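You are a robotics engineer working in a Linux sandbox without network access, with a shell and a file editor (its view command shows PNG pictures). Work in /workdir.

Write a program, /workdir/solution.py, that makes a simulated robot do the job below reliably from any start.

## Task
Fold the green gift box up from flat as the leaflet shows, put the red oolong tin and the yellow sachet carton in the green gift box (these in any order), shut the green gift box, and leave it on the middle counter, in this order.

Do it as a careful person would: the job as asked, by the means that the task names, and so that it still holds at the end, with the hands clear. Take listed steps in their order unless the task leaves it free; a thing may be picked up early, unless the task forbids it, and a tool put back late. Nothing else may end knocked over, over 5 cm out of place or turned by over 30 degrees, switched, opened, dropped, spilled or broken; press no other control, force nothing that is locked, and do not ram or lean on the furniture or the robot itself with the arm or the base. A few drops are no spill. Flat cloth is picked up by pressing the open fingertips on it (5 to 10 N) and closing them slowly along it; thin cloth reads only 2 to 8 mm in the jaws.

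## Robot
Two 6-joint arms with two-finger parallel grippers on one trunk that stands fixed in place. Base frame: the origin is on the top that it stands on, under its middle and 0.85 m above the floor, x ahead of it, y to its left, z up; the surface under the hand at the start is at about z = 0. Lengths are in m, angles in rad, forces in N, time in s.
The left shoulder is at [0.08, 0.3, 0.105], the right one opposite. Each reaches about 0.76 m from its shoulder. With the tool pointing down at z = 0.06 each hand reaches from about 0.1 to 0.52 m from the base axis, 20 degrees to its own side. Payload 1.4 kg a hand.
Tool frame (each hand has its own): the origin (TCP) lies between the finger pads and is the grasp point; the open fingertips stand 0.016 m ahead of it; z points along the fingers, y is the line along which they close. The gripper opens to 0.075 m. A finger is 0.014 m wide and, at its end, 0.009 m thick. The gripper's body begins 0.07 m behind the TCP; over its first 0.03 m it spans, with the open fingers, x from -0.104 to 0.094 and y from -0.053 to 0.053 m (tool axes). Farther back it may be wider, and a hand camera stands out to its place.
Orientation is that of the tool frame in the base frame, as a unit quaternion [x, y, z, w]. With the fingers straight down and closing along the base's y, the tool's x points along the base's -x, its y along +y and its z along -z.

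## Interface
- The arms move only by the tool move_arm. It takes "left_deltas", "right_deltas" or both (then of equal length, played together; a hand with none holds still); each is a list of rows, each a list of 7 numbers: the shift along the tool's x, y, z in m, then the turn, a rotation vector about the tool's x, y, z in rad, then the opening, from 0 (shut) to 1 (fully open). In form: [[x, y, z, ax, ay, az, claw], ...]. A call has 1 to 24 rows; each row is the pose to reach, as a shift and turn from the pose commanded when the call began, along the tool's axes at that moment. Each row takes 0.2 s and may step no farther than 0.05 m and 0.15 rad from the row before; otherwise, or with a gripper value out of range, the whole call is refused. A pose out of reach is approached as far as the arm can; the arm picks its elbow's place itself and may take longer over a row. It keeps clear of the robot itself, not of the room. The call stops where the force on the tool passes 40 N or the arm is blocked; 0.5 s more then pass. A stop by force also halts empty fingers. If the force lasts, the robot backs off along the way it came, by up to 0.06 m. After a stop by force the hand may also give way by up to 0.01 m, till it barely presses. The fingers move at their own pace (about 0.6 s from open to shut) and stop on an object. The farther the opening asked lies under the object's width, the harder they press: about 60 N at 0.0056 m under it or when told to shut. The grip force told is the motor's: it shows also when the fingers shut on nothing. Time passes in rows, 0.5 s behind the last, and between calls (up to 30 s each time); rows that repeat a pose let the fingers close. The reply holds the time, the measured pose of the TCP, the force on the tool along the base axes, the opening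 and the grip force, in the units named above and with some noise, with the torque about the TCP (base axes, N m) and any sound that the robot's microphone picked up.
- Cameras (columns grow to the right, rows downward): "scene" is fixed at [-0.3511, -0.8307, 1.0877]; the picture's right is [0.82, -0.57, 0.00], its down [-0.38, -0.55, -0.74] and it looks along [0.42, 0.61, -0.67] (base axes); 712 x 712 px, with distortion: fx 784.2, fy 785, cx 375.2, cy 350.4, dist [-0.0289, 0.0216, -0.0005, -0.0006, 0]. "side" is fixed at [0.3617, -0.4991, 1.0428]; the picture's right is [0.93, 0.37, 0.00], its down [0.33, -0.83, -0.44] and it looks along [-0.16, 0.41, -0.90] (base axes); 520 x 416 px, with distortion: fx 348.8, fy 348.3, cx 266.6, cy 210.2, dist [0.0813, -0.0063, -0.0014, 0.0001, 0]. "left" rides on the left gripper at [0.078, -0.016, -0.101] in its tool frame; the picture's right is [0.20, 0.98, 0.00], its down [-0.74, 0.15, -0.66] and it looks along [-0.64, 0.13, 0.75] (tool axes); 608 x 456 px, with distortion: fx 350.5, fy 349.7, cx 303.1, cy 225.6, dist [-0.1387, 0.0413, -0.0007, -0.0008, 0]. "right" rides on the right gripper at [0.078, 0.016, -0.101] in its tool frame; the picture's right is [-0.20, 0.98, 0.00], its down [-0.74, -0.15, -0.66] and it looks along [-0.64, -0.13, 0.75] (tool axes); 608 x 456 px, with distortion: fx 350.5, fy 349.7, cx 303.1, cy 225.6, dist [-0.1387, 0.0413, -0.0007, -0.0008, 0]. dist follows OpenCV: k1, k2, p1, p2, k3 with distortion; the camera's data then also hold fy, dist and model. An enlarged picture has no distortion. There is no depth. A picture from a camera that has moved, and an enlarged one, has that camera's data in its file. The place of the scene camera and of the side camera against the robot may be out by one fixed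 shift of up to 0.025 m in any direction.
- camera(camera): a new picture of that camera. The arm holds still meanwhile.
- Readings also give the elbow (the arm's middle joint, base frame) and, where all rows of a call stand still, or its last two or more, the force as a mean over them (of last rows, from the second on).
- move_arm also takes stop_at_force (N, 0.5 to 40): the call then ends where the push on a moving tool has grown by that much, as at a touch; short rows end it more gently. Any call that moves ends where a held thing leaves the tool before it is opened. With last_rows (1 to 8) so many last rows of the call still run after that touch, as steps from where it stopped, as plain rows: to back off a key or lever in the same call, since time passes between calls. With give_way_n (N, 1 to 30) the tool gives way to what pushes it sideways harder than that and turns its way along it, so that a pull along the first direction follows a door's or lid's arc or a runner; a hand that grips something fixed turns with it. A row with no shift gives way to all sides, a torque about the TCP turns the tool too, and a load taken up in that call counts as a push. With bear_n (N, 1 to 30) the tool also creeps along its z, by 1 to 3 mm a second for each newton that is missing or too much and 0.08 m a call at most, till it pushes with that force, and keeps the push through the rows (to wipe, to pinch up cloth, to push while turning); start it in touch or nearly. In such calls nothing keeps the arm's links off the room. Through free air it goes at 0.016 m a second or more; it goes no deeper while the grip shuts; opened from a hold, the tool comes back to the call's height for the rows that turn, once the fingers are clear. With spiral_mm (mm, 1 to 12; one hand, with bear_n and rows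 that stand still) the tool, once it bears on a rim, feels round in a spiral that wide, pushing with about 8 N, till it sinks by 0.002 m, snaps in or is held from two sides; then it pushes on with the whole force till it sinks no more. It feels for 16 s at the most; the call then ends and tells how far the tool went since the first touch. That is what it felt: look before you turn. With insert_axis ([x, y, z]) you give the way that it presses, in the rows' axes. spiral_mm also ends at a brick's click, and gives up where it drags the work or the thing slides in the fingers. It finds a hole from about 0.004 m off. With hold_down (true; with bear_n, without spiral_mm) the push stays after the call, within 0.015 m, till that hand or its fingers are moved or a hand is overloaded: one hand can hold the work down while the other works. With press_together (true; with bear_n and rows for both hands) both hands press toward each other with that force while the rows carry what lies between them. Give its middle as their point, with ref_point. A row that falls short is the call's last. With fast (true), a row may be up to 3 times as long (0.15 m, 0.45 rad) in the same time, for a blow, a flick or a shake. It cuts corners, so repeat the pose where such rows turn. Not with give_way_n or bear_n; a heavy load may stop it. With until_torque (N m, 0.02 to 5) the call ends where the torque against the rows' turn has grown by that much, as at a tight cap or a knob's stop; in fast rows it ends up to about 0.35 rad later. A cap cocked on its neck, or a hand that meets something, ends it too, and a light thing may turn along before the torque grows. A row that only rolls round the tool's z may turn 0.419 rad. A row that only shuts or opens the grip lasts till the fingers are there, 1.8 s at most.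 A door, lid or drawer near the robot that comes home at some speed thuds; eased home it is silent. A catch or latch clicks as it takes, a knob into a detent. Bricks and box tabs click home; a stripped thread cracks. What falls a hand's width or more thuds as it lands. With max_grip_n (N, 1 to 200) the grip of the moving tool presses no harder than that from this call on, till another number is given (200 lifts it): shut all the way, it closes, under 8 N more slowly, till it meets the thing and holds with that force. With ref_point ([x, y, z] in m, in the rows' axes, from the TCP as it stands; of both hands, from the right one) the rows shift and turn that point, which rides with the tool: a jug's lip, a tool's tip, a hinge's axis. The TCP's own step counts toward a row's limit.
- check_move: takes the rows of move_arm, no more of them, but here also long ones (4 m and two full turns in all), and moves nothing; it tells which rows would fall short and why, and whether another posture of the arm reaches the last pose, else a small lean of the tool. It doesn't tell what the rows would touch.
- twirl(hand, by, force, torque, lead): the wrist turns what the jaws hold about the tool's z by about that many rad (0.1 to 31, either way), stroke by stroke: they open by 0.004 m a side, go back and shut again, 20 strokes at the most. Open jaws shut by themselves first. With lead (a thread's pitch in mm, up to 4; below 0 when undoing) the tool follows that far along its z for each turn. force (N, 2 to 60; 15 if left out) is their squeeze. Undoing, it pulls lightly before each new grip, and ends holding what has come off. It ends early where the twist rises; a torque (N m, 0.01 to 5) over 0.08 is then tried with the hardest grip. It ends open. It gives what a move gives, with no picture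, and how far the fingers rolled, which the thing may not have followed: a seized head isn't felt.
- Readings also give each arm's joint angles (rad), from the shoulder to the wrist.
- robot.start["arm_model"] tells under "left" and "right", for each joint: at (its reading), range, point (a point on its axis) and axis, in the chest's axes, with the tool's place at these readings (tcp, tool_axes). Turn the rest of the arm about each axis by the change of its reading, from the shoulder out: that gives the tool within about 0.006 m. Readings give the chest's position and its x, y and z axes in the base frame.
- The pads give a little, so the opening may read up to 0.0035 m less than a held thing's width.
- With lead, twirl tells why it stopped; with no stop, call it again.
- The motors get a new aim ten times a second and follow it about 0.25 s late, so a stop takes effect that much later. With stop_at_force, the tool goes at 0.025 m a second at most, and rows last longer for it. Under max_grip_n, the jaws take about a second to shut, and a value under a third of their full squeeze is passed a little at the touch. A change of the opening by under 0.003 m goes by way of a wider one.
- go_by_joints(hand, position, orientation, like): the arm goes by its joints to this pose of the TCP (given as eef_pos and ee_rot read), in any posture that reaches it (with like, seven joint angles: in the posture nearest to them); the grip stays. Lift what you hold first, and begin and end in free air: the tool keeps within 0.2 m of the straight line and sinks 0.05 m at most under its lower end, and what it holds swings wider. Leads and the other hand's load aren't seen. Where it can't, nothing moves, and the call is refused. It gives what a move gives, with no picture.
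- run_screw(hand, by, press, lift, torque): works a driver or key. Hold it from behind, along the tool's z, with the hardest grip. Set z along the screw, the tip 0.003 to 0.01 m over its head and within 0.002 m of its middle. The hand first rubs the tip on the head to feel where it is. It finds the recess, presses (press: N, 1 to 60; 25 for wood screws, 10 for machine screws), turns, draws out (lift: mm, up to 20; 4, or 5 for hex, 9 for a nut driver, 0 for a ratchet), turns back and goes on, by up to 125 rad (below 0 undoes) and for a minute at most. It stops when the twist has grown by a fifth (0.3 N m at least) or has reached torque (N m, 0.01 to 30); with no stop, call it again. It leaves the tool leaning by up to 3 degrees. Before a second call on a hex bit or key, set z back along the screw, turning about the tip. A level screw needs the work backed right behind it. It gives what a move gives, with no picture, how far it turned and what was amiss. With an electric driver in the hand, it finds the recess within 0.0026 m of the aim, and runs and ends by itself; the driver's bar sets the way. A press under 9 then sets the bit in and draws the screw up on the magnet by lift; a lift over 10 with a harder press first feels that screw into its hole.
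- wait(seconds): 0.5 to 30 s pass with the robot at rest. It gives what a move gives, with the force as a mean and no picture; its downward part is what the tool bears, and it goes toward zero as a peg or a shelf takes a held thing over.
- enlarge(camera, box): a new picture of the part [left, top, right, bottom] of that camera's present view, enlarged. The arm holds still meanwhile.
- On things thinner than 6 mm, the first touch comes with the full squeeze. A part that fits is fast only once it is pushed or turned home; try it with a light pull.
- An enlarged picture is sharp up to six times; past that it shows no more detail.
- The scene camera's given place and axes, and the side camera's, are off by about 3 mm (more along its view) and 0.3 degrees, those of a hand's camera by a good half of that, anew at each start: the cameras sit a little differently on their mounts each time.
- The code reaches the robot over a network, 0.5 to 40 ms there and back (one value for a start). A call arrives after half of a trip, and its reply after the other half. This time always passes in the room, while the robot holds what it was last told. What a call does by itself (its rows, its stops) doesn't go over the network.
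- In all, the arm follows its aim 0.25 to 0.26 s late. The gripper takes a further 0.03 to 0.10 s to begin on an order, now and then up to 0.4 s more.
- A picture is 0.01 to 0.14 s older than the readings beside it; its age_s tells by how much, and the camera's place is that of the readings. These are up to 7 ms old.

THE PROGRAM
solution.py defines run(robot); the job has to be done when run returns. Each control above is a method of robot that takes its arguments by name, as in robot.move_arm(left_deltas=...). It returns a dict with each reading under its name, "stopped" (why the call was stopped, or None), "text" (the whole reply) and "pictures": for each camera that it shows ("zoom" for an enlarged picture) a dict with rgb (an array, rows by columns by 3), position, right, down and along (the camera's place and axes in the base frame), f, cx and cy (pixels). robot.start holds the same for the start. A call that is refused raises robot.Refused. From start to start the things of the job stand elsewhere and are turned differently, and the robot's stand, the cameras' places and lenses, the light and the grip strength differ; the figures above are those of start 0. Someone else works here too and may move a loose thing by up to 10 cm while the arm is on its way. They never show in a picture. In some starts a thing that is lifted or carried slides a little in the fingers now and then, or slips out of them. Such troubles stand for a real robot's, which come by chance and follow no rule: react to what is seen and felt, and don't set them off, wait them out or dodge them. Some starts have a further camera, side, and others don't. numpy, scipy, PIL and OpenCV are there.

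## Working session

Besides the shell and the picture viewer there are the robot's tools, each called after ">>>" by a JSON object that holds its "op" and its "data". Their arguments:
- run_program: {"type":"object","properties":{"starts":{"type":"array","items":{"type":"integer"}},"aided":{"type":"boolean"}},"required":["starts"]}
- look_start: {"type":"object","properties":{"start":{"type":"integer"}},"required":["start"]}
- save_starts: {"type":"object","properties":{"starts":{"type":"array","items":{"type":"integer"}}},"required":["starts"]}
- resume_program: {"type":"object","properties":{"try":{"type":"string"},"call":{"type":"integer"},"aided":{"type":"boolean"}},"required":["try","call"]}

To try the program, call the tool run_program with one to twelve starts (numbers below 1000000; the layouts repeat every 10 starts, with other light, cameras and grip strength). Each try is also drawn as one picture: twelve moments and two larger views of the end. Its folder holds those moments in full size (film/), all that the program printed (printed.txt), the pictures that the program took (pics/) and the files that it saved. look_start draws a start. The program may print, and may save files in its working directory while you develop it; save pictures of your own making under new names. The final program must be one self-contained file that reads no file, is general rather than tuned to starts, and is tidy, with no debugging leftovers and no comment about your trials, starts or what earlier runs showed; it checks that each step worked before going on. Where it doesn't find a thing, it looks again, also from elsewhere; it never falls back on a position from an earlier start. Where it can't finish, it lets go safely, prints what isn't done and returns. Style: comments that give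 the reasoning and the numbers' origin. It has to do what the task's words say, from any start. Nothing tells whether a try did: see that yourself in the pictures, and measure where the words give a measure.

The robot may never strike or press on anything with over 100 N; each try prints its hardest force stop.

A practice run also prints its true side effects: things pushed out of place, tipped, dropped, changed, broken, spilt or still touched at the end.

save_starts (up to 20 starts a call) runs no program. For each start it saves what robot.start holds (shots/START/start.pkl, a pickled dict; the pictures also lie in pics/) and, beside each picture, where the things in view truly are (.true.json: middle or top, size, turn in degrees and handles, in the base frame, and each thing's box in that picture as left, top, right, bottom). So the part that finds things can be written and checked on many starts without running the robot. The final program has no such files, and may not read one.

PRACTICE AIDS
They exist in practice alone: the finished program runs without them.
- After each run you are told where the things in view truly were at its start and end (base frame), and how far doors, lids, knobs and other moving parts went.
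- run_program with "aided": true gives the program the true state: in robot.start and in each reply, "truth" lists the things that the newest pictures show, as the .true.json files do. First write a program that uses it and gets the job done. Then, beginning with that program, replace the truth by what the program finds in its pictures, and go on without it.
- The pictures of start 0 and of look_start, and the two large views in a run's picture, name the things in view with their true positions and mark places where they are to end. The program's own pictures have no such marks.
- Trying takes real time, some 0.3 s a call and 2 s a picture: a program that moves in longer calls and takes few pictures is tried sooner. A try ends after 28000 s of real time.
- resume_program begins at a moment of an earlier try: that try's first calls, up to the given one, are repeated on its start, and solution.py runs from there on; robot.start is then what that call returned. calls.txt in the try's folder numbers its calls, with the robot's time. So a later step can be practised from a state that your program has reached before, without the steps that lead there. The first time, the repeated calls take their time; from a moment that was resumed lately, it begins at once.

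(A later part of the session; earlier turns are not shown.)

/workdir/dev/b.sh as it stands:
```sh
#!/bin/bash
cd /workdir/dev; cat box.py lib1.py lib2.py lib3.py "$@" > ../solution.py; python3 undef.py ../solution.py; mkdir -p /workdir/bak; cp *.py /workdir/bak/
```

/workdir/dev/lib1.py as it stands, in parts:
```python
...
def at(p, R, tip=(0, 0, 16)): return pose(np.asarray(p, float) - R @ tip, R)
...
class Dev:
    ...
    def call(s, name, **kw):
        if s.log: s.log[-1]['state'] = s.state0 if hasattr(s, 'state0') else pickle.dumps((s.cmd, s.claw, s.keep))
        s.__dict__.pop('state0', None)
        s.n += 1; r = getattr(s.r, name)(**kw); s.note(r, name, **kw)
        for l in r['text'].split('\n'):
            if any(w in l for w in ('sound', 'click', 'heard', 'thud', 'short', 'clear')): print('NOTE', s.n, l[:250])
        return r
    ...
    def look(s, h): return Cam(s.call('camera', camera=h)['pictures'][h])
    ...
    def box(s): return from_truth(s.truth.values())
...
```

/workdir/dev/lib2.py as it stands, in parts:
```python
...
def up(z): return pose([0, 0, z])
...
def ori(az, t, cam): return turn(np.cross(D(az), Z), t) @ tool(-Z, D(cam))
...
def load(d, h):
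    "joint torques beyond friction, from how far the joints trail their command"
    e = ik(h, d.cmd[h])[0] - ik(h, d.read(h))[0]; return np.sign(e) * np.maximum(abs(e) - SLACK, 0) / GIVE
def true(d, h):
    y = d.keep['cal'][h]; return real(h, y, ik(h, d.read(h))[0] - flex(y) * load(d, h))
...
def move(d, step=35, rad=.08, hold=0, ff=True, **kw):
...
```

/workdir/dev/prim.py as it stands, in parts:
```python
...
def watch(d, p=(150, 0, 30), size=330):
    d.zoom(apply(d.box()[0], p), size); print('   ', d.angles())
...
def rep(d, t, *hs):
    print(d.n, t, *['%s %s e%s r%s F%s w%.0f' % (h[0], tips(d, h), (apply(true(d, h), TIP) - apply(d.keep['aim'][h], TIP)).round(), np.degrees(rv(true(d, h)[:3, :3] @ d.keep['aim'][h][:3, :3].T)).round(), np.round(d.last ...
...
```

```bash
cd /workdir; cat dev/lib2.py dev/lib3.py dev/last.sh dev/mont.py; cat runs/051_start9/printed.txt; ls runs/051_start9 runs/051_start9/pics
```

```text
SLACK = np.radians([.35, .2, .35, 1.35, .52, .48])
GIVE = 1 / np.array([200, 400, 280, 14, 15, 10.])
TIP = np.array([0, 0, 16.]); NIL = np.zeros(3)
def up(z): return pose([0, 0, z])
def D(a): return np.array([np.cos(np.radians(a)), np.sin(np.radians(a)), 0])
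def ori(az, t, cam): return turn(np.cross(D(az), Z), t) @ tool(-Z, D(cam))
def gravq(h, q):
    T, S, E, W, P5, A, B = fk(h, q, True); ax = [Z, A[:, 1], A[:, 1], A[:, 1], B[:, 0], T[:3, 2]]; pt = [FOOT[h], S, E, W, P5, P5]
    ms = [(1.2, (S + E) / 2, 2), (1., (E + W) / 2, 3), (.5, (W + P5) / 2, 4), (.4, P5, 5), (.8, P5 + T[:3, 2] * 70, 6)]
    return np.array([sum(9.81 * m * ((p - pt[j])[0] * ax[j][1] - (p - pt[j])[1] * ax[j][0]) for m, p, k in ms if j < k) / 1e3 for j in range(6)])
def off(h, y, q): return np.radians(y[:6] + np.r_[0, y[9:13], 0] * gravq(h, q))
def stand(h, y): R = rot(np.radians([*y[16:18], 0])); return pose(FOOT[h] - R @ FOOT[h] + y[13:16], R)
def real(h, y, q): return stand(h, y) @ fk(h, q + off(h, y, q))
def levers(h, q):
    T, S, E, W, P5, A, B = fk(h, q, True); ax = np.array([Z, A[:, 1], A[:, 1], A[:, 1], B[:, 0], T[:3, 2]])
    return np.cross(ax, apply(T, TIP) - np.array([FOOT[h], S, E, W, P5, P5])) / 1e3
def flex(y): return np.radians([0, *y[9:13], 0])
def load(d, h):
    "joint torques beyond friction, from how far the joints trail their command"
    e = ik(h, d.cmd[h])[0] - ik(h, d.read(h))[0]; return np.sign(e) * np.maximum(abs(e) - SLACK, 0) / GIVE
def true(d, h):
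    y = d.keep['cal'][h]; return real(h, y, ik(h, d.read(h))[0] - flex(y) * load(d, h))
def way(w): w = w if isinstance(w, tuple) else (w,); return w + (None,) * (3 - len(w))
def move(d, step=35, rad=.08, hold=0, ff=True, **kw):
    "waypoints: pose or (pose, claw, force that the tip is to exert); None keeps the last"
    ways = {h: kw.pop(h) for h in SIDES if h in kw}; rows = {h: [] for h in ways}; K = d.keep; d.mark()
    for h in ways: K.setdefault('aim', {}).setdefault(h, true(d, h)); K.setdefault('dir', {}).setdefault(h, np.zeros(6)); K.setdefault('F', {}).setdefault(h, NIL)
    cur = {h: (K['aim'][h], d.claw[h], K['F'][h]) for h in ways}
    for i in range(len(next(iter(ways.values())))):
        nxt = {h: tuple(c if x is None else x for c, x in zip(cur[h], way(ways[h][i]))) for h in ways}
        k = max(1, *[int(np.ceil(max(np.linalg.norm(nxt[h][0][:3, 3] - cur[h][0][:3, 3]) / step, np.linalg.norm(rv(cur[h][0][:3, :3].T @ nxt[h][0][:3, :3])) / rad, np.linalg.norm((nxt[h][2] - cur[h][2]) * np.array([1, 1, .2])) / 2) - 1e-9)) for h in ways])
        for j in range(1, k + 1):
            for h in ways: rows[h].append((mix(cur[h][0], nxt[h][0], j / k), *[cur[h][m] + j / k * (nxt[h][m] - cur[h][m]) for m in (1, 2)]))
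        cur = nxt
    out = {}
    for h in ways:
        y = K['cal'][h]; qr = K.setdefault('q', {}).get(h, ik(h, d.read(h))[0]); e = K['dir'][h]; out[h] = []; low = 9
        for T, c, F in rows[h]:
            q, m = ik(h, inv(stand(h, y)) @ T); q = q - off(h, y, q)
            go = abs(q - qr) > .0015
            e = np.where(go, np.sign(q - qr), e * .5); qr = np.where(go, q, qr)
            q = q + e * SLACK * ff + (GIVE + flex(y)) * (levers(h, q) @ F); low = min(low, m + .1, (HI - q).min(), (q - LO).min())
            out[h].append((fk(h, q), c))
        if low < .03: print('!! reach', h, round(low, 2))
        K['dir'][h] = e; K['aim'][h] = cur[h][0]; K['F'][h] = cur[h][2]; K['q'][h] = qr
    r = d.go(step=49, rad=.148, hold=hold, **out, **kw)
    if r['stopped']:
        for h in (SIDES if '40 N' in r['stopped'] else ways): K['aim'][h] = true(d, h); K['F'][h] = NIL
    return r
def lifted(h, T, z):
    for k in range(12):
        U = up(max(0, z - T[2, 3])) @ T; rad = unit((U[:3, 3] - FOOT[h]) * [1, 1, 0])
        U[:3, :3] = turn(np.cross(rad, Z), 4 * k) @ U[:3, :3]
        if ik(h, U)[1] > .12: return U
    return U
def travel(d, h, T, claw=None, up=100):
    "up, over by joints, down"
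    A = d.keep.get('aim', {}).get(h, true(d, h)); a, b = lifted(h, A, up), lifted(h, T, up); qa, qb = ik(h, a)[0], ik(h, b)[0]
    if np.linalg.norm(A[:3, 3] - T[:3, 3]) < 60: return move(d, **{h: [(T, claw)]})
    n = int(np.ceil(max(np.linalg.norm(a[:3, 3] - b[:3, 3]) / 33, np.linalg.norm(rv(a[:3, :3].T @ b[:3, :3])) / .075))) + 1; mid = []
    for f in np.linspace(0, 1, n)[1:]:
        M = fk(h, qa + f * (qb - qa)); M[2, 3] = a[2, 3] + f * (b[2, 3] - a[2, 3]); mid.append((M, claw))
    return move(d, **{h: [a] + mid + [(T, claw)]})
def home(d, h, z=130): travel(d, h, pose([300, 290 if h == 'left' else -290, 130], np.diag([-1., 1, -1])), up=z)
def seen(d, h):
    "box pose in this hand's calibrated frame (truth angles)"
    cam = d.look(h); M = d.read(h); T = true(d, h)
    cam.T = T @ pose(d.keep['cal'][h][6:9]) @ inv(M) @ cam.T
    B, a = d.box(); C, x, m, n, uv = fitcam(cam, B, a, T[:3, 3], ks=(14, 8, 5, 4))
    print(d.n, 'seen', h[0], x[:3], np.degrees(x[3:]), '%.2f' % m, n)
    return pose(-x[:3]) @ B if m < .5 and n > 30 else B
def spin(k, a):
    R = np.zeros((len(a), 3, 3)); i, j = (k + 1) % 3, (k + 2) % 3
    R[:, k, k] = 1; R[:, i, i] = R[:, j, j] = np.cos(a); R[:, j, i] = np.sin(a); R[:, i, j] = -np.sin(a); return R
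def _hand():
    finger = [(x, r, 16 - b, r + 1) for b, r, back, n in ((4, 4, 3, 2), (13, 4, 8, 2), (24, 4.5, 19, 3), (37, 7, 30, 3), (52, 9, 45, 4), (68, 11, 77, 5)) for x in np.linspace(-back, 7 - r, n)]
    body = [(x, y, -79, 15) for x in np.linspace(-90, -4, 5) for y in (-35, -12, 12, 35)]
    body += [(-44, 0, z, 34) for z in (-112, -140)] + [(80, 0, -114, 30), (15, 0, -115, 16), (42, 0, -115, 16)]
    return np.array(finger, float), np.array(body, float)
FINGER, PALM = _hand()
RADII = np.r_[FINGER[:, 3], FINGER[:, 3], PALM[:, 3], 35, 44, 62, [38] * 10, [48] * 2]
NHAND = 2 * len(FINGER) + len(PALM)
def balls(h, Q, w):
    "centres of the balls that stand for arm and hand, for each row of joint angles; w is the opening"
    Q = np.atleast_2d(Q); A = spin(2, Q[:, 0]); link = lambda a: A @ spin(1, a)
    S = FOOT[h] + A[:, :, 0] * 20; E = S + link(Q[:, 1])[:, :, 2] * L1; W = E + link(Q[:, 1] + Q[:, 2] - BEND)[:, :, 2] * L2
    B = link(Q[:, 1:4].sum(1)); P5 = W + B[:, :, 2] * L4; R = B @ spin(0, Q[:, 4]) @ spin(2, Q[:, 5])
    F = FINGER[:, :3] + [0, w / 2, 0]; H = np.r_[F, F * [1, -1, 1], PALM[:, :3]] + [OFF, 0, L5]
    arm = [P5, P5 - 62 * B[:, :, 0], W + link(Q[:, 1] + Q[:, 2]) @ [14, 0, 4]] + [W + f * (E - W) for f in (.2, .4, .6, .8, 1)] + [E + f * (S - E) for f in (.2, .4, .6, .8, 1)] + [0 * S + FOOT[h] - z * Z for z in (35, 70)]
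    return np.concatenate([P5[:, None] + H @ R.transpose(0, 2, 1), np.stack(arm, 1)], 1)
FAR = np.array([cv2.distanceTransform(np.pad((RASTER[::4, ::4] != i).astype(np.uint8), 80, constant_values=1), cv2.DIST_L2, 5) for i in range(len(NAMES))])
def apart(P, Q, rp, rq):
    return (np.sqrt(np.maximum((P * P).sum(-1)[..., None] + (Q * Q).sum(-1)[..., None, :] - 2 * P @ np.swapaxes(Q, -1, -2), 0)) - rq).min(-1) - rp
PAD = np.r_[[7] * 2 * len(FINGER), [0] * 20, 9, 9, 15, 0, 0, 0, 0, -7]
def rod(P, a, b):
    u = b - a; t = np.clip(((P - a) * u).sum(-1) / (u * u).sum(-1), 0, 1); return np.linalg.norm(P - a - t[..., None] * u, axis=-1)
def room(h, Q, w, world):
    "gap from each ball to each obstacle, by name"
    P = balls(h, Q, w)[:, :NHAND + 8]; r = RADII[:NHAND + 8]; out = {}
    for i, n in enumerate(NAMES):
        L = apply(inv(world['box'][n]), P)
        side = FAR[i][np.clip(L[..., 1] + 310, 0, 619).astype(int), np.clip(L[..., 0] + 200, 0, 559).astype(int)]
        out[n] = np.hypot(side, np.maximum(abs(L[..., 2] - CARD / 2) - CARD / 2, 0)) - r
    for n, (T, half) in world['items'].items(): out[n] = np.linalg.norm(np.maximum(abs(apply(inv(T), P)) - half, 0), axis=-1) - r
    out['counter'] = P[..., 2] - r
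    out['leaflet'] = (world['leaflet'] + .45 * P[..., 2] - P[..., 0]) * .91 - r - 5
    A = balls(h, Q, 75); P75 = A[:, :NHAND + 3]; F = FOOT[h]
    out['body'] = np.min([rod(P75, F - 100 * Z, F - 31 * Z) - 62, rod(P75, A[:, NHAND + 12, None], A[:, NHAND + 7, None]) - 45, rod(P75, 26 * Z, 27 * Z) - 50,
                          rod(P75, np.array([16, 0, 60]), np.array([-116, 0, 400])) - 19, np.linalg.norm(P75 - [-17, F[1], -2], axis=-1) - 138], 0) - r[:NHAND + 3] - PAD
    for k, (q, width) in world['arms'].items():
        if k != h: out['other arm'] = apart(P, balls(k, q, width), r, RADII) - 8
    return out
def least(gaps): return np.min([g.min(1) for g in gaps.values()], 0)
def plan(h, q0, q1, w, world, want=14):
    "joint path with room all along: straight if that will do, else bent at two points found by random search"
    f = np.linspace(0, 1, 31); reach = np.array([300, 350, 300, 240, 170, 80.])
    def paths(V):
        K = np.concatenate([np.zeros((len(V), 1, 6)), V, np.zeros((len(V), 1, 6))], 1)
        bend = np.array([np.interp(f, [0, .2, .5, .8, 1], e) for e in np.eye(5)])
        return q0 + f[:, None] * (q1 - q0) + np.einsum('kf,nkj->nfj', bend, K)
    ends = np.minimum(least(room(h, [q0, q1], w, world)), want)
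    def cost(V):
        Q = paths(V); gap = least(room(h, Q.reshape(-1, 6), w, world)).reshape(len(V), -1)
        step = np.linalg.norm(np.diff(Q, axis=1) * reach, axis=2); s = np.c_[np.zeros(len(V)), np.cumsum(step, 1)]
        need = np.minimum(want, np.minimum(ends[0] + .12 * s, ends[1] + .12 * (s[:, -1:] - s)))
        lack = np.maximum(need - gap, 0) + 300 * np.maximum(np.maximum(LO + .05 - Q, Q - HI + .05), 0).sum(2)
        return s[:, -1] + (lack[:, 1:] * (step + 10)).sum(1) * 2, lack.max(1)
    rng = np.random.default_rng(0); V = np.zeros((1, 3, 6)); c, lack = cost(V); spread = np.ones((3, 6)) * 70 / reach
    for it in range(30):
        if lack[0] < 1 and (it == 0 or it > 4): break
        U = V[0] + (rng.normal(size=(24, 3, 6)) * .6 + rng.normal(size=(24, 1, 6)) * .8) * spread * rng.choice([.15, .4, 1], (24, 1, 1))
        U = np.r_[V[:1], U, V[:1] * .85]; c, lack = cost(U); o = np.argsort(c); V, lack = U[o], lack[o]
    return paths(V[:1])[0], lack[0]
def scene(d, B=None, ang=None):
    b, a = d.box(); items = {}
    for n in ('red oolong tin', 'yellow sachet carton'):
        t = d.truth[n]; items[n] = (pose(np.array(t['centre']) * 1e3, rz(np.radians(t['yaw']))), np.array(t['size']) * 500)
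    return dict(box=fold(b if B is None else B, a if ang is None else ang), items=items, leaflet=d.keep.get('leaflet', 400), arms={k: (ik(k, d.keep.get('aim', {}).get(k, d.read(k)))[0], 75 * d.claw[k]) for k in SIDES})
def travel(d, h, T, claw=None, up=None):
    A = d.keep.get('aim', {}).get(h, true(d, h)); c = d.claw[h] if claw is None else claw; t = time.process_time()
    Q, lack = plan(h, ik(h, A)[0], ik(h, T)[0], 75 * max(c, d.claw[h]), scene(d))
    if lack > 3: print('!! tight route', h, '%.0f' % lack, '%.1fs' % (time.process_time() - t))
    Ts = [fk(h, q) for q in Q]; keep = [Ts[0]]
    for a, b in zip(Ts[1:], Ts[2:]):
        if np.linalg.norm(b[:3, 3] - keep[-1][:3, 3]) > 34 or np.linalg.norm(rv(b[:3, :3].T @ keep[-1][:3, :3])) > .11: keep.append(a)
    return move(d, rad=.115, **{h: [(K, c) for K in keep[1:] + [T]]})
def tell(h, T, w, world, skip=(), near=12):
    q, m = ik(h, T); g = room(h, q, w, world); tips = np.r_[FINGER[:, 2], FINGER[:, 2]] > -near - 1
    o = {n: (np.r_[v[0, :len(tips)][~tips], v[0, len(tips):]] if n in skip or n == 'counter' else v[0]).min() for n, v in g.items()}; o['ik'] = m * 150
    return o, 'q%s ' % np.degrees(q).round().astype(int) + ' '.join('%s:%.0f' % x for x in sorted(o.items(), key=lambda x: x[1])[:4] if x[1] < 30)
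def best(d, h, B, pts, states, skip, oris=None, n=3):
    k = 'left' if h == 'right' else 'right'; out = []; Ws = []
    for a, T, w in states: W = scene(d, B, a); W['arms'][k] = (ik(k, T)[0], w); Ws.append(W)
    for p in pts:
        for o in oris or [(az, t, (az + 180 + c) % 360) for az in range(0, 360, 20) for t in (15, 28, 40) for c in (-90, -60, -30, 0, 30, 60, 90)]:
            H = at(apply(B, p), B[:3, :3] @ ori(*o))
            if ik(h, H)[1] < .15: continue
            out.append((*min((round(float(v), 1), m) for W in Ws for m, v in tell(h, H, 0, W, skip, 25)[0].items()), p, o))
    for x in sorted(out, reverse=True)[:n]: print(x)
#!/bin/bash
# usage: last.sh [mont args]  -> montage of the last run's pictures
rm -f /tmp/m.png; cd /workdir; d=$(ls -d runs/* | tail -1); date +%H:%M; python3 dev/mont.py gamma=0.6 "$@" $(ls $d/pics/*.png | grep -v /000_)
import sys,glob,os
from PIL import Image, ImageDraw
def mont(fs,out='/tmp/m.png',cols=3,w=600,gamma=1.0):
    ims=[Image.open(f).convert('RGB') for f in fs]
    ims=[i.resize((w,int(w*i.size[1]/i.size[0])),Image.LANCZOS) for i in ims]
    h=max(i.size[1] for i in ims)
    W=Image.new('RGB',(w*min(cols,len(ims)),h*((len(ims)+cols-1)//cols)))
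    for j,(i,f) in enumerate(zip(ims,fs)):
        if gamma!=1: i=i.point(lambda v:255*(v/255)**gamma)
        ImageDraw.Draw(i).text((4,4),os.path.basename(f),fill=(255,255,0))
        W.paste(i,((j%cols)*w,(j//cols)*h))
    W.save(out)
if __name__=='__main__':
    a=sys.argv[1:]; kw={}
    while '=' in a[0]:
        k,v=a.pop(0).split('='); kw[k]=v if k=='out' else float(v) if k=='gamma' else int(v)
    mont(a,**kw)
207 in l [ -4.7 105.3  47.8] e[-2. -1.  0.] r[-0.  0. -0.] F[1. 2. 4.] w54 [240. -39.   2.] 0 t0 | back=72.3 bearL=80.1 fearL=75.9 fearR=-10.7 front=75.7 innerL=107.3 outerL=51.0 topL=6.6 tuck=49.7 wingR=-5.3
209 roll l [-4.9 74.9 66.3] e[-2. -4.  1.] r[-0. -0. -1.] F[-2.  5. -3.] w52 [240. -39.   2.] 0 t0 | back=72.2 bearL=87.0 fearL=87.3 fearR=-10.7 front=75.1 innerL=91.0 outerL=83.6 topL=6.0 tuck=49.7 wingR=-5.3
211 roll l [-3.  67.4 62.9] e[ 0.  1. -2.] r[ 1. -1. -0.] F[-2.  9. -0.] w52 [240. -39.   2.] 0 t0 | back=72.2 bearL=99.9 fearL=102.0 fearR=-10.7 front=75.1 innerL=91.0 outerL=93.2 topL=6.0 tuck=49.7 wingR=-5.3
213 roll l [-2.4 62.2 51.4] e[ 1. -0.  1.] r[ 1. -1. -1.] F[-1.  7. -1.] w48 [240. -39.   2.] 0 t0 | back=72.1 bearL=98.4 fearL=100.2 fearR=-10.6 front=75.1 innerL=99.8 outerL=92.8 topL=6.1 tuck=49.7 wingR=-5.3
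217 roll l [-2.2 61.3 50.7] e[  2. -27.  13.] r[-7. -1. -0.] F[-2.  1. 16.] w44 [242. -63.   2.] 1 t0 | back=76.9 bearL=127.8 fearL=107.0 fearR=-10.6 front=75.1 innerL=112.3 outerL=94.3 tuck=49.7 wingR=-5.3
STOP 218 stopped in row 5 (left hand): the force on the tool passed its limit at 44 N (the readings are from after the stop); the commanded
219 roll l [ 3.2 68.6 49.8] e[0. 0. 0.] r[0. 0. 0.] F[-1. -0.  3.] w43 [242. -63.   2.] 1 t0 | back=77.0 bearL=88.5 fearL=88.1 fearR=-10.6 front=73.7 innerL=115.8 outerL=86.3 topL=4.0 tuck=49.7 wingR=-5.3
221 roll l [ 1.4 81.9 34.9] e[  6. -26.  10.] r[-6. -2.  0.] F[-3. -1. 20.] w16 [243. -70.   2.] 1 t0 | back=77.0 bearL=89.9 fearL=89.9 fearR=-10.6 front=74.0 innerL=124.1 outerL=90.4 topL=37.3 tuck=49.7 wingR=-5.3
223 roll l [ 3.  85.9 36.6] e[  8. -24.  12.] r[-6. -2.  1.] F[-7. -0. 20.] w8 [244. -69.   9.] 1 t6 | back=77.2 bearL=90.0 fearL=90.0 fearR=-10.6 front=74.2 innerL=123.8 outerL=90.5 outerR=-3.1 topL=53.3 tuck=49.7 wingR=-5.3
    [244. -69.  10.] 1 t6 | back=77.2 bearL=90.0 fearL=90.0 fearR=-10.6 front=74.2 innerL=123.7 outerL=90.5 outerR=-3.1 topL=53.4 tuck=49.7 wingR=-5.3
runs/051_start9:
calls.txt
film
film.png
log.pkl
pics
printed.txt
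solution.py

runs/051_start9/pics:
251_zoom.json
251_zoom.png
257_left.json
257_left.png
259_left.json
259_left.png
261_left.json
261_left.png
265_left.json
265_left.png
267_left.json
267_left.png
269_left.json
269_left.png
272_left.json
272_left.png
273_zoom.json
273_zoom.png
```

```bash
cd /workdir; cat dev/e19.py dev/e23.py dev/des.py dev/all.py; bash dev/last.sh
```

```text
FROM = ('037_start9', 62)
RF = lambda th: turn(X, -np.interp(th, [45, 90, 120], [0, 25, 30])) @ tool(lean(X, np.interp(th, [45, 90, 144], [-3, 0, 15])), Y)
def job(d):
    B = d.box()[0]; h = 'left'; move(d, right=[pose([0, -90, 20]) @ d.keep['aim']['right']])
    move(d, step=12, left=[flat_pose(213, 40, -28) @ inv(B) @ d.keep['aim'][h]]); watch(d, (100, 0, 80), 420); rep(d, 'drag', h)
    A = d.keep['aim'][h]; move(d, left=[(A, .4), (A, .4), A @ pose([0, 0, -45])]); watch(d, (100, 0, 80), 420); B = d.box()[0]
    travel(d, 'left', B @ at([-125, 45, 40], ori(0, 0, 90)), 0)
    hold(d, 'right', apply(B, [8, -35, 3]), B[:3, :3] @ ori(140, 28, 260), force=28)
    lift(d, 'left', 'front', 38, RF, (20, 45), N=8)
    lift(d, 'left', 'front', 38, RF, (45, 90, 144), N=6, wait=6); watch(d, (0, 0, 50), 380)
    leave(d, 'right', (0, 0, 10)); travel(d, 'left', at([250, 280, 120], ori(0, 0, 180)))
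    h = 'right'; B, a = d.box(); G = earpinch('bearR', 42)
    def P(th, B=B): return fold(B, dict(back=th))['back'] @ G
    t0 = a['back']; travel(d, h, P(t0) @ pose([0, 0, -45]), .4); move(d, step=10, right=[P(t0)]); rep(d, 'open', h)
    move(d, hold=4, right=[(P(t0), 0)]); d.look(h); rep(d, 'shut', h)
    to = flat_pose(280, 60, -10)
    def Q(th): return P(th, mix(B, to, np.clip((th - 70) / 50, 0, 1)))
    sweep(d, h, Q, (t0, 70, 100, 125, 145), lambda t: -3 * Z); d.call('wait', seconds=6)
    to2 = flat_pose(240, 30, 0)
    move(d, step=12, right=[P(t, to) for t in np.linspace(145, 87, 7)] + [(P(87, to2), None, NIL)]); watch(d, (0, 0, 70), 400)
    A = d.keep['aim'][h]; move(d, right=[(A, .35), (A, .35), A @ pose([0, 0, -50])]); watch(d, (0, 0, 70), 400)
FROM = ('044_start9', 127)
def job(d):
    wallhold(d, 'right', flat_pose(242, -35, 0), 2); letgo(d, 'right'); floorhold(d, 'right')
    ear(d, 'bearL'); ear(d, 'fearL'); crease(d, 1)
    roll(d, 1, lambda: (leave(d, 'right', (0, -10, 15)), park(d, 'right')))
from all import *
exec(open('/workdir/dev/prim.py').read())
def iks(h, p, R):
    P5 = p - R @ [OFF, 0, L5] - FOOT[h]; q1 = np.arctan2(P5[:, 1], P5[:, 0]); M = spin(2, -q1) @ R
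    q5 = -np.arcsin(np.clip(M[:, 1, 2],-1,1)); pitch = np.arctan2(M[:, 0, 2], M[:, 2, 2]) % (2 * np.pi); q6 = np.arctan2(M[:, 1, 0], M[:, 1, 1])
    r = np.hypot(P5[:, 0], P5[:, 1]) - 20 - L4 * np.sin(pitch); z = P5[:, 2] - L4 * np.cos(pitch)
    c = (r * r + z * z - L1 * L1 - L2 * L2) / (2 * L1 * L2); e = np.arccos(np.clip(c, -1, 1)); q2 = np.arctan2(r, z) - np.arctan2(L2 * np.sin(e), L1 + L2 * np.cos(e))
    Q = np.c_[q1, q2, e + BEND, pitch - q2 - e - BEND, q5, q6]
    return Q, np.minimum(np.minimum(Q - LO, HI - Q).min(1), (.97 - c) * 4)
def world(B, a, arms={}, leaflet=355): return dict(box=fold(B, a), items={}, leaflet=leaflet, arms={k: (ik(k, T)[0], w) for k, (T, w) in arms.items()})
def gaps(h, Ts, w, W, skip=(), near=12):
    Q, m = iks(h, Ts[:, :3, 3], Ts[:, :3, :3]); g = room(h, Q, w, W); tips = np.r_[FINGER[:, 2], FINGER[:, 2]] > 16 - near - 1; o = {}
    for n, v in g.items():
        if n in skip: v = v.copy(); v[:, :len(tips)][:, np.r_[FINGER[:, 2], FINGER[:, 2]] > 16 - skip[n] - 1] = 99
        o[n] = v.min(1)
    o['ik'] = m * 130; return o
GRID = np.array([(az, t, (az + 180 + c) % 360) for t in (0, 12, 24, 36, 48, 60, 72) for az in (range(0, 360, 15) if t else [0]) for c in range(-180, 180, 15)])
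GR = np.array([ori(*o) for o in GRID])
def chain(h, B, keys, extra=lambda *a: {}, cap=15, smooth=.06, ok=None, show=True, G=None):
    "keys: (label, world, pose function of R (box frame), w, skip). Best orientation at each key by dynamic programming"
    G, R = (GRID, GR) if G is None else (G, np.array([ori(*o) for o in G])); S = []
    if ok: k = np.array([ok(r) for r in R]); G, R = G[k], R[k]
    for lab, W, f, w, skip in keys:
        T0 = np.array([B @ at(apply(f(R[0]), TIP), r) for r in R]); good = np.where(iks(h, T0[:, :3, 3], T0[:, :3, :3])[1] > 0)[0]
        Ts = np.array([B @ f(R[i]) for i in good]); os = [gaps(h, Ts, w, V, skip) for V in (W if isinstance(W, list) else [W])]; o = {n: np.min([x[n] for x in os], 0) if n in ('wingL', 'wingR', 'tuck', 'lid') else os[0][n] for n in os[0]}; o.update(extra(h, B, Ts, lab)); M = np.array(list(o.values()))
        s = -6 * np.log(np.exp(-np.r_[M, np.full((1, len(good)), cap)] / 6).sum(0)); k = np.argsort(-s)[:500]
        S.append((good[k], s[k], M[:, k], list(o), Ts[k]))
    acc = np.exp(-S[0][1] / 10); back = []
    for a, b in zip(S, S[1:]):
        ang = np.degrees(np.arccos(np.clip((np.einsum('aij,bij->ab', R[a[0]], R[b[0]]) - 1) / 2, -1, 1)))
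        c = acc[:, None] + smooth * (ang / 20) ** 2 + 9 * (ang > 50); back.append(c.argmin(0)); acc = c.min(0) + np.exp(-b[1] / 10)
    i = [acc.argmin()]
    for b in back[::-1]: i.append(b[i[-1]])
    out = []
    for key, s, j in zip(keys, S, i[::-1]):
        out.append((G[s[0][j]], s[4][j])); v = s[2][:, j]
        if show: print(' ', key[0], G[s[0][j]], 'tip', apply(inv(B) @ s[4][j], TIP).round(), 'q', np.degrees(ik(h, s[4][j])[0]).round(), ' '.join('%s:%.0f' % (s[3][m], v[m]) for m in np.argsort(v)[:4]))
    return out
exec(open('/workdir/dev/box.py').read()); exec(open('/workdir/dev/lib1.py').read()); exec(open('/workdir/dev/lib2.py').read()); exec(open('/workdir/dev/lib3.py').read())
from viz import load as loadpic
from PIL import Image
def shots(D):
    "(log entry, last readings, truth so far, Cam) for every picture of a run"
    D=glob.glob('/workdir/runs/%s*'%D)[0]; L=pickle.load(open(D+'/log.pkl','rb')); th={}; out=[]
    fs=sorted(f for f in glob.glob(D+'/pics/*.png') if '/000_' not in f); es=[]
    for e in L:
        if 'left_eef_pos' in e: last=e
        for t in e.get('truth',[]) or []: th[t['name']]=t
        if e['what'] in('camera','enlarge'): es.append((e,last,dict(th)))
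    return [(*x,f) for x,f in zip(es[-len(fs):],fs)]
13:02
```

View /tmp/m.png

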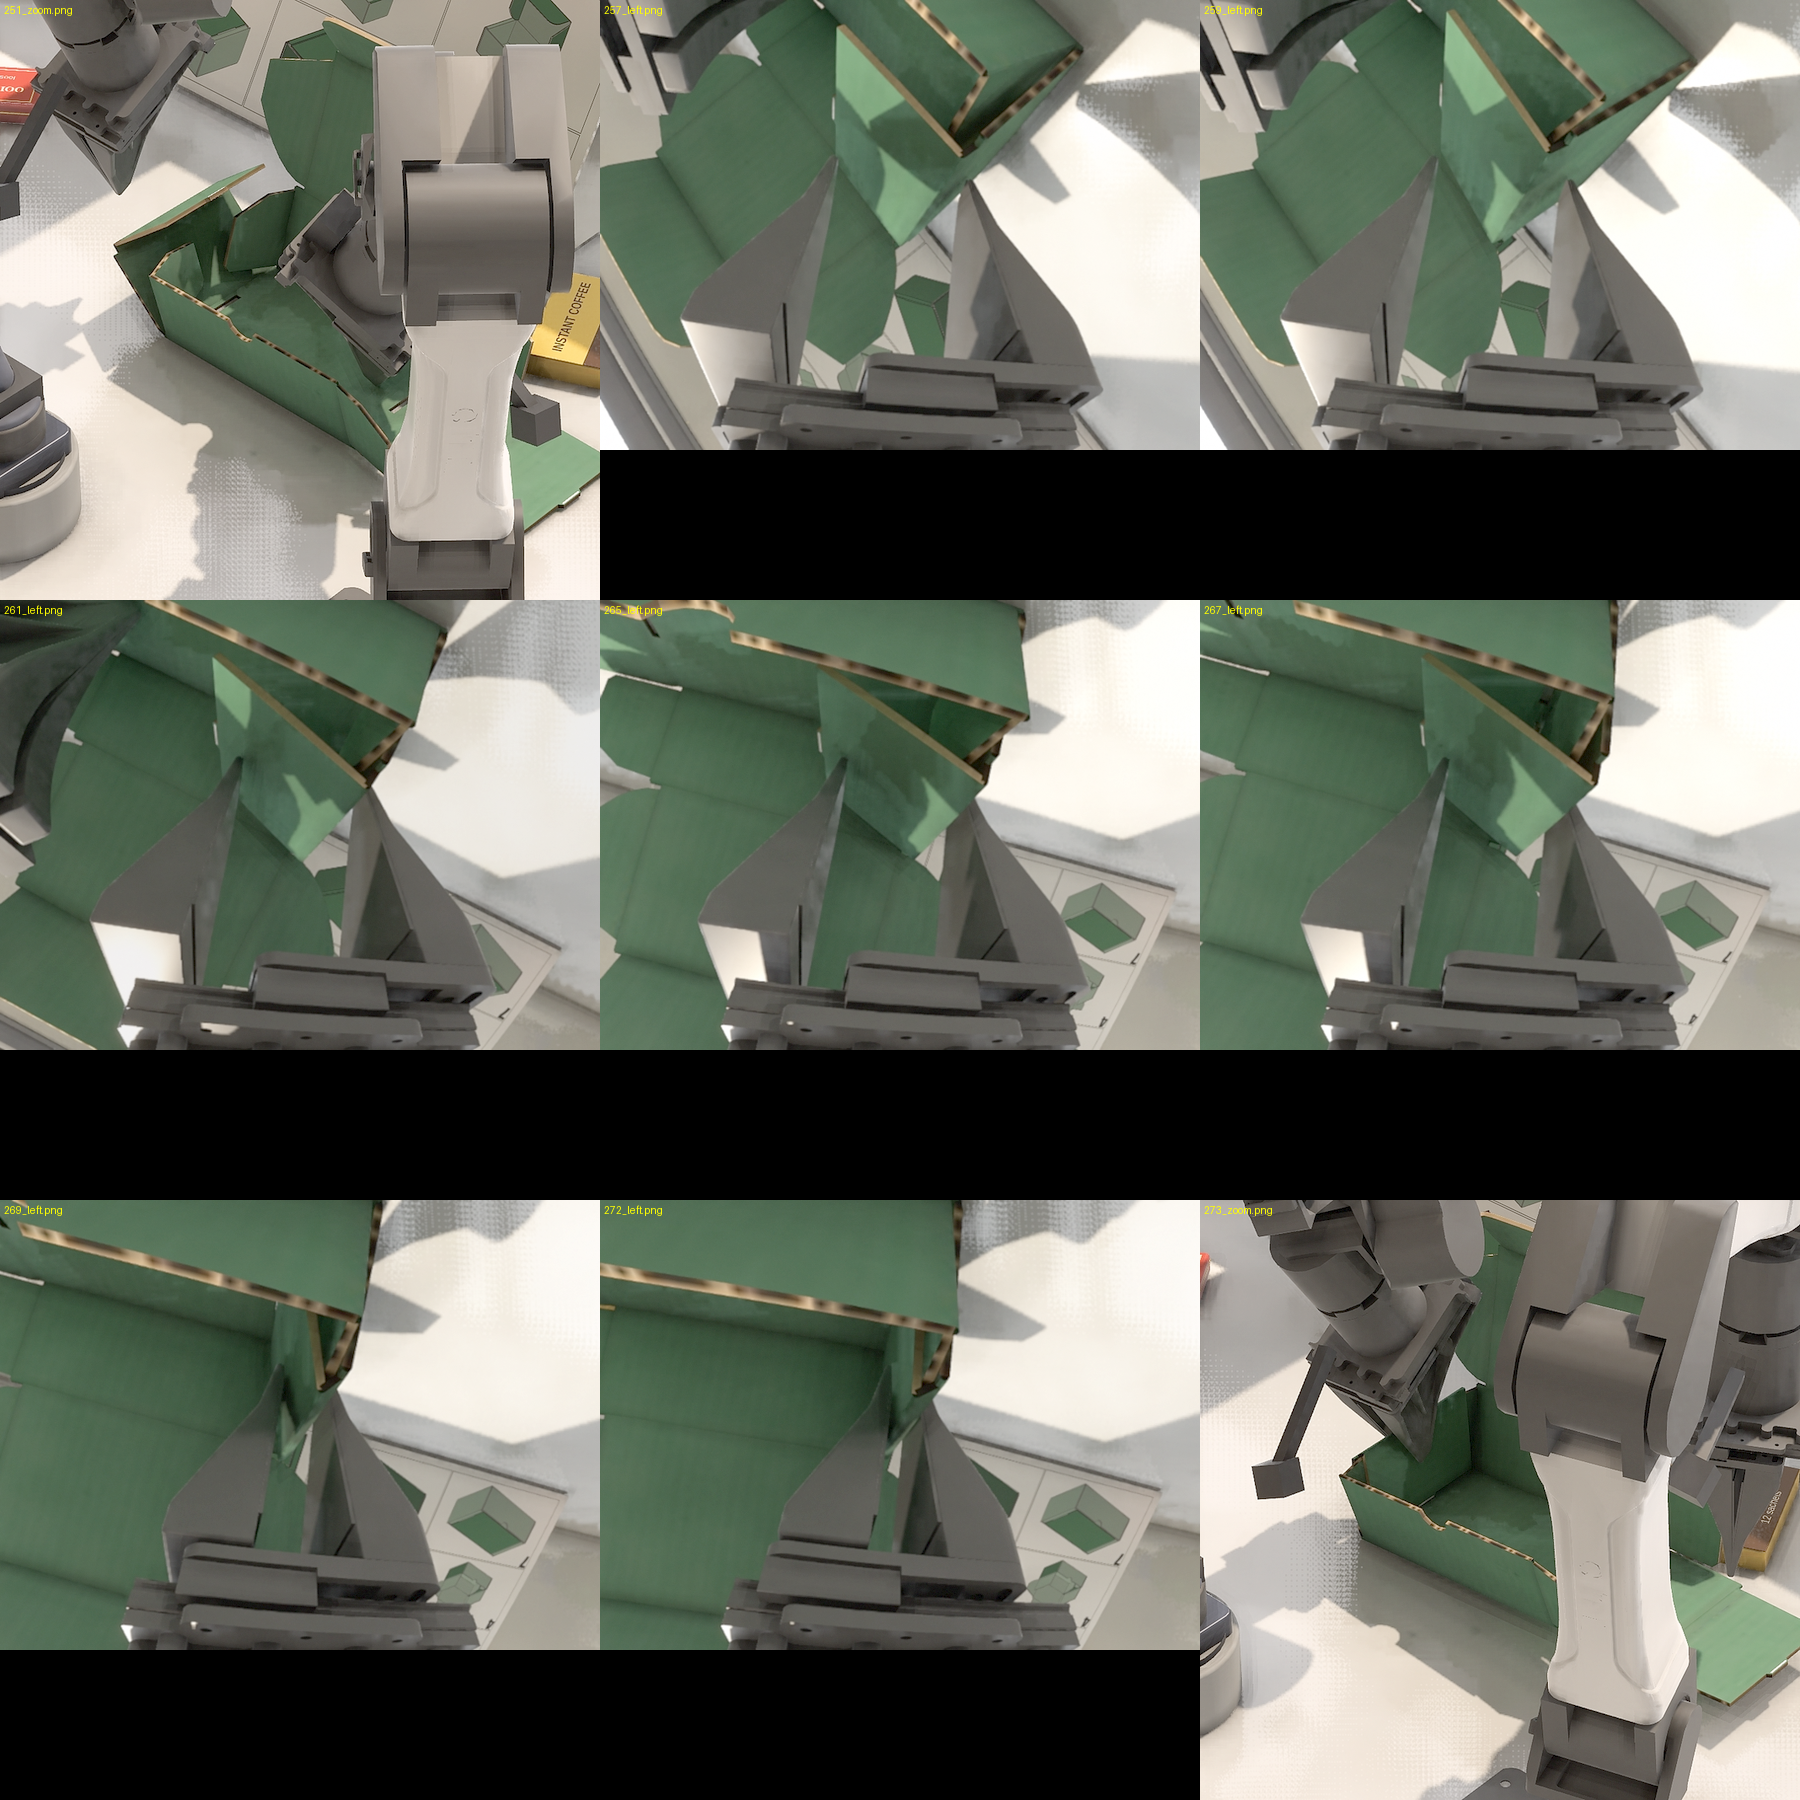

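```bash
cd /workdir; ls start0/pics shots/0 shots/0/pics; python3 -c "
import json
t=json.load(open('shots/0/pics/000_scene.true.json'))
for x in (t if isinstance(t,list) else t.get('things',t)): print(x)
"
```

```text
shots/0:
pics
start.pkl

shots/0/pics:
000_left.json
000_left.png
000_left.true.json
000_right.json
000_right.png
000_right.true.json
000_scene.json
000_scene.png
000_scene.true.json
000_side.json
000_side.png
000_side.true.json

start0/pics:
000_left.json
000_left.png
000_right.json
000_right.png
000_scene.json
000_scene.png
000_side.json
000_side.png
{'name': 'green gift box', 'centre': [0.097, 0.134, 0.002], 'size': [0.166, 0.103, 0.003], 'yaw': -96.0, 'tilt': 0, 'foot_top_z': [0.0, 0.003], 'box': [241, 369, 322, 437]}
{'name': 'red oolong tin', 'centre': [0.303, 0.415, 0.009], 'size': [0.088, 0.052, 0.017], 'yaw': 27.0, 'tilt': 0, 'foot_top_z': [0.0, 0.017], 'box': [277, 276, 317, 309]}
{'name': 'green gift box inside', 'top': [0.101, 0.134, 0.003], 'size': [0.122, 0.076], 'yaw': -96.0}
{'name': 'yellow sachet carton', 'centre': [0.279, -0.076, 0.009], 'size': [0.094, 0.055, 0.017], 'yaw': -88.0, 'tilt': 0, 'foot_top_z': [0.0, 0.017], 'box': [393, 404, 436, 451]}
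{'name': 'middle counter', 'top': [0.23, 0.12, 0.0], 'size': [1.04, 0.64], 'yaw': -90.0}
{'name': 'gift box leaflet', 'centre': [0.501, 0.184, 0.133], 'size': [0.42, 0.193, 0.265], 'yaw': -90.0, 'tilt': 0, 'foot_top_z': [0.0, 0.265], 'box': [339, 180, 528, 374]}
{'name': 'green gift box left lid wing', 'centre': [0.268, 0.211, 0.002], 'handles': [[0.28, 0.232, 0.002]], 'moves': 'turns', 'axis': [0.99, -0.1, 0.0], 'pivot': [0.264, 0.189, 0.002], 'now': 0.0, 'shut_open': [90.0, 0.0], 'box': [316, 337, 356, 362]}
{'name': 'green gift box tuck flap', 'centre': [0.335, 0.11, 0.002], 'handles': [[0.354, 0.108, 0.002]], 'moves': 'turns', 'axis': [-0.1, -0.99, 0.0], 'pivot': [0.308, 0.113, 0.002], 'now': -0.0, 'shut_open': [90.0, 0.0], 'box': [360, 343, 411, 389]}
{'name': 'green gift box left back ear', 'centre': [0.187, 0.228, 0.002], 'handles': [[0.185, 0.245, 0.002]], 'moves': 'turns', 'axis': [0.99, -0.1, 0.0], 'pivot': [0.187, 0.205, 0.002], 'now': 0.0, 'shut_open': [90.0, 0.0], 'box': [280, 350, 313, 370]}
{'name': 'green gift box lid', 'centre': [0.258, 0.118, 0.002], 'moves': 'turns', 'axis': [-0.1, -0.99, 0.0], 'pivot': [0.209, 0.123, 0.002], 'now': -0.0, 'shut_open': [90.0, 0.0], 'box': [316, 347, 393, 408]}
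{'name': 'green gift box back wall', 'centre': [0.179, 0.126, 0.002], 'moves': 'turns', 'axis': [-0.1, -0.99, 0.0], 'pivot': [0.148, 0.129, 0.002], 'now': -0.0, 'shut_open': [90.0, 0.0], 'box': [287, 361, 350, 421]}
{'name': 'green gift box left inner wall', 'centre': [0.115, 0.314, 0.002], 'handles': [[0.117, 0.336, 0.002]], 'moves': 'turns', 'axis': [0.99, -0.1, 0.0], 'pivot': [0.112, 0.284, 0.002], 'now': -0.0, 'shut_open': [90.0, 0.0], 'box': [237, 335, 271, 361]}
{'name': 'green gift box left wall top', 'centre': [0.112, 0.281, 0.002], 'moves': 'turns', 'axis': [0.99, -0.1, 0.0], 'pivot': [0.111, 0.278, 0.002], 'now': -0.0, 'shut_open': [90.0, 0.0], 'box': [241, 350, 272, 364]}
{'name': 'green gift box left outer wall', 'centre': [0.108, 0.247, 0.002], 'moves': 'turns', 'axis': [0.99, -0.1, 0.0], 'pivot': [0.105, 0.217, 0.002], 'now': -0.0, 'shut_open': [90.0, 0.0], 'box': [230, 352, 286, 386]}
{'name': 'green gift box right lid wing', 'centre': [0.249, 0.024, 0.002], 'handles': [[0.257, 0.001, 0.002]], 'moves': 'turns', 'axis': [-0.99, 0.1, 0.0], 'pivot': [0.249, 0.046, 0.002], 'now': 0.0, 'shut_open': [90.0, 0.0], 'box': [350, 390, 395, 417]}
{'name': 'white cutlery holder', 'centre': [0.444, -0.588, 0.317], 'size': [0.064, 0.148, 0.128], 'yaw': -88.0, 'tilt': 2, 'foot_top_z': [0.252, 0.381], 'box': [713, 411, 751, 511]}
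```

```bash
cd /workdir/dev; cat > e25.py <<'E'
FROM = ('051_start9', 223)
def job(d):
    h = 'left'; s = 1
    T = true(d, h); move(d, hold=2, left=[(up(1) @ T, 14 / 75, NIL)]); d.look(h); rep(d, 'relaxed', h)
    B = d.box()[0]; G = B @ at([0, 80, 38], ori(0, 30, 180))
    move(d, hold=2, step=5, left=[G]); d.look(h); rep(d, 'centred', h)
    move(d, hold=6, left=[(G, 0)], max_grip_n=10); d.look(h); rep(d, 'light', h)
    for z in (4, 8, 12):
        move(d, hold=1, step=2, left=[up(-z) @ G]); d.look(h); rep(d, 'down%d' % z, h)
    move(d, hold=4, left=[(up(-12) @ G, .3)]); d.look(h); rep(d, 'open', h)
    move(d, hold=1, left=[(up(40) @ G, .6)]); d.call('wait', seconds=3); d.look(h); rep(d, 'away', h); watch(d, (0, 0, 50), 380)
E
./b.sh prim.py e25.py
```

```text
built
```

>>> {"op": "resume_program", "data": {"try": "051_start9", "call": 223, "aided": true}}

```text
start 9: the program ran to its end; ended at 420 s after 18 calls; force stops 3, the hardest at 46 N; side effects: none; picture: runs/052_start9/film.png
truly, at the start (base frame, m): green gift box middle [0.133, 0.069, 0.002], turned -102.0 degrees; red oolong tin middle [0.289, 0.321, 0.009], turned 114.0 degrees; green gift box inside top [0.137, 0.068, 0.003], turned -102.0 degrees; yellow sachet carton middle [0.372, -0.156, 0.009], turned 23.0 degrees; middle counter top [0.23, 0.02, 0.0], turned -90.0 degrees; gift box leaflet middle [0.504, 0.117, 0.133], turned -90.0 degrees; green gift box left lid wing middle [0.311, 0.128, 0.002], turned to 0.0 degrees (shut 90.0, open 0.0); green gift box left back ear middle [0.233, 0.153, 0.002], turned to 0.0 degrees (shut 90.0, open 0.0); green gift box left inner wall middle [0.17, 0.246, 0.002], turned to -0.0 degrees (shut 90.0, open 0.0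); green gift box left wall top middle [0.163, 0.213, 0.002], turned to -0.0 degrees (shut 90.0, open 0.0); green gift box left outer wall middle [0.156, 0.18, 0.002], turned to -0.0 degrees (shut 90.0, open 0.0); green gift box right lid wing middle [0.273, -0.057, 0.002], turned to 0.0 degrees (shut 90.0, open 0.0); green gift box tuck flap middle [0.367, 0.02, 0.002], turned to -0.0 degrees (shut 90.0, open 0.0); green gift box lid middle [0.292, 0.035, 0.002], turned to -0.0 degrees (shut 90.0, open 0.0); green gift box back wall middle [0.213, 0.052, 0.002], turned to -0.0 degrees (shut 90.0, open 0.0); green gift box right back ear middle [0.191, -0.048, 0.002], turned to 0.0 degrees (shut 90.0, open 0.0)
truly, at the end (base frame, m): green gift box middle [0.25, -0.105, 0.002], turned -89.0 degrees; red oolong tin middle [0.299, 0.338, 0.009], turned 126.0 degrees; green gift box inside top [0.254, -0.105, 0.004], turned -89.0 degrees; yellow sachet carton middle [0.372, -0.156, 0.009], turned 23.0 degrees; middle counter top [0.23, 0.02, 0.0], turned -90.0 degrees; green gift box left inner wall middle [0.248, 0.004, 0.07], turned to 90.2 degrees (shut 90.0, open 0.0); green gift box left lid wing middle [0.326, -0.008, 0.109], turned to 0.2 degrees (shut 90.0, open 0.0); green gift box right front ear middle [0.189, -0.208, 0.03], turned to -10.6 degrees (shut 90.0, open 0.0); green gift box lid middle [0.328, -0.103, 0.11], turned to -0.3 degrees (shut 90.0, open 0.0); green gift box tuck flap middle [0.325, -0.102, 0.18], turned to 48.4 degrees (shut 90.0, open 0.0); green gift box right wall top middle [0.253, -0.253, 0.002], turned to 0.6 degrees (shut 90.0, open 0.0); green gift box left back ear middle [0.285, -0.02, 0.035], turned to 80.1 degrees (shut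 90.0, open 0.0); green gift box left wall top middle [0.248, 0.023, 0.048], turned to 1.0 degrees (shut 90.0, open 0.0); green gift box left front ear middle [0.21, -0.02, 0.036], turned to 75.9 degrees (shut 90.0, open 0.0); green gift box right outer wall middle [0.253, -0.219, 0.002], turned to -1.5 degrees (shut 90.0, open 0.0); green gift box right lid wing middle [0.332, -0.197, 0.11], turned to -5.3 degrees (shut 90.0, open 0.0)
truly, parts that move: green gift box left lid wing turns from 90 (shut) to 0 (open) degrees: 0 at the start, 0 to 0.2 on the way, 0.2 at the end; green gift box left back ear turns from 90 (shut) to 0 (open) degrees: 0 at the start, 0 to 130.1 on the way, 80.1 at the end; green gift box left inner wall turns from 90 (shut) to 0 (open) degrees: -0 at the start, -0 to 125 on the way, 90.2 at the end; green gift box left wall top turns from 90 (shut) to 0 (open) degrees: -0 at the start, -12.1 to 7.4 on the way, 1 at the end; green gift box left outer wall turns from 90 (shut) to 0 (open) degrees: -0 at the start, -0 to 94.5 on the way, 50.5 at the end; green gift box right lid wing turns from 90 (shut) to 0 (open) degrees: 0 at the start, -5.3 to 0 on the way, -5.3 at the end; green gift box tuck flap turns from 90 (shut) to 0 (open) degrees: -0 at the start, -0 to 48.4 on the way, 48.4 at the end; green gift box lid turns from 90 (shut) to 0 (open) degrees: -0 at the start, -0.3 to -0 on the way, -0.3 at the end
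225 relaxed l [10.2 81.9 93.4] e[ 13. -38.  56.] r[-11.  -6.   2.] F[ 0.  2. -3.] w14 [ 250. -103.    2.] 1 t0 | back=77.2 bearL=80.8 fearL=78.1 fearR=-10.6 front=74.2 innerL=96.1 outerL=60.2 tuck=49.7 wingR=-5.3
227 centred l [ 11.6  48.  102. ] e[ 12. -34.  64.] r[-10.  -5.   2.] F[-0.  6. -2.] w14 [ 250. -105.    2.] 1 t0 | back=77.4 bearL=80.1 fearL=76.9 fearR=-10.6 front=73.6 innerL=99.2 outerL=57.6 tuck=49.7 wingR=-5.3
229 light l [ 12.2  48.  101.2] e[ 13. -34.  63.] r[-10.  -5.   2.] F[ 0.  4. -0.] w0 [ 250. -105.    2.] 1 t0 | back=77.4 bearL=80.1 fearL=75.9 fearR=-10.6 front=73.6 innerL=90.9 outerL=53.2 tuck=49.7 wingR=-5.3
231 down4 l [14.9 44.5 96.5] e[ 16. -37.  63.] r[-11.  -6.   2.] F[-0. -4.  2.] w0 [ 250. -105.    2.] 1 t0 | back=77.4 bearL=80.1 fearL=75.9 fearR=-10.6 front=73.6 innerL=90.9 outerL=53.2 tuck=49.7 wingR=-5.3
233 down8 l [15.6 43.6 94.4] e[ 16. -38.  64.] r[-12.  -6.   2.] F[-0.  0.  2.] w0 [ 250. -105.    2.] 1 t0 | back=77.4 bearL=80.1 fearL=75.9 fearR=-10.6 front=73.6 innerL=90.9 outerL=53.2 tuck=49.7 wingR=-5.3
235 down12 l [16.1 42.2 87.9] e[ 17. -39.  62.] r[-11.  -6.   2.] F[-1.  2. -0.] w0 [ 250. -105.    2.] 1 t0 | back=77.4 bearL=80.1 fearL=75.9 fearR=-10.6 front=73.6 innerL=90.9 outerL=53.2 tuck=49.7 wingR=-5.3
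237 open l [16.1 41.  89.6] e[ 17. -41.  64.] r[-11.  -5.   2.] F[-2.  6. -2.] w22 [ 250. -105.    2.] 1 t0 | back=77.4 bearL=80.1 fearL=75.9 fearR=-10.6 front=73.6 innerL=90.9 outerL=50.5 tuck=49.7 wingR=-5.3
240 away l [ 11.8  58.7 139.3] e[ 12. -23.  61.] r[-10.  -5.   2.] F[-0. -0. -3.] w45 [ 250. -105.    2.] 1 t0 | back=77.4 bearL=80.1 fearL=75.9 fearR=-10.6 front=73.6 innerL=90.2 outerL=50.5 tuck=48.4 wingR=-5.3
    [ 250. -105.    2.] 1 t0 | back=77.4 bearL=80.1 fearL=75.9 fearR=-10.6 front=73.6 innerL=90.2 outerL=50.5 tuck=48.4 wingR=-5.3
```

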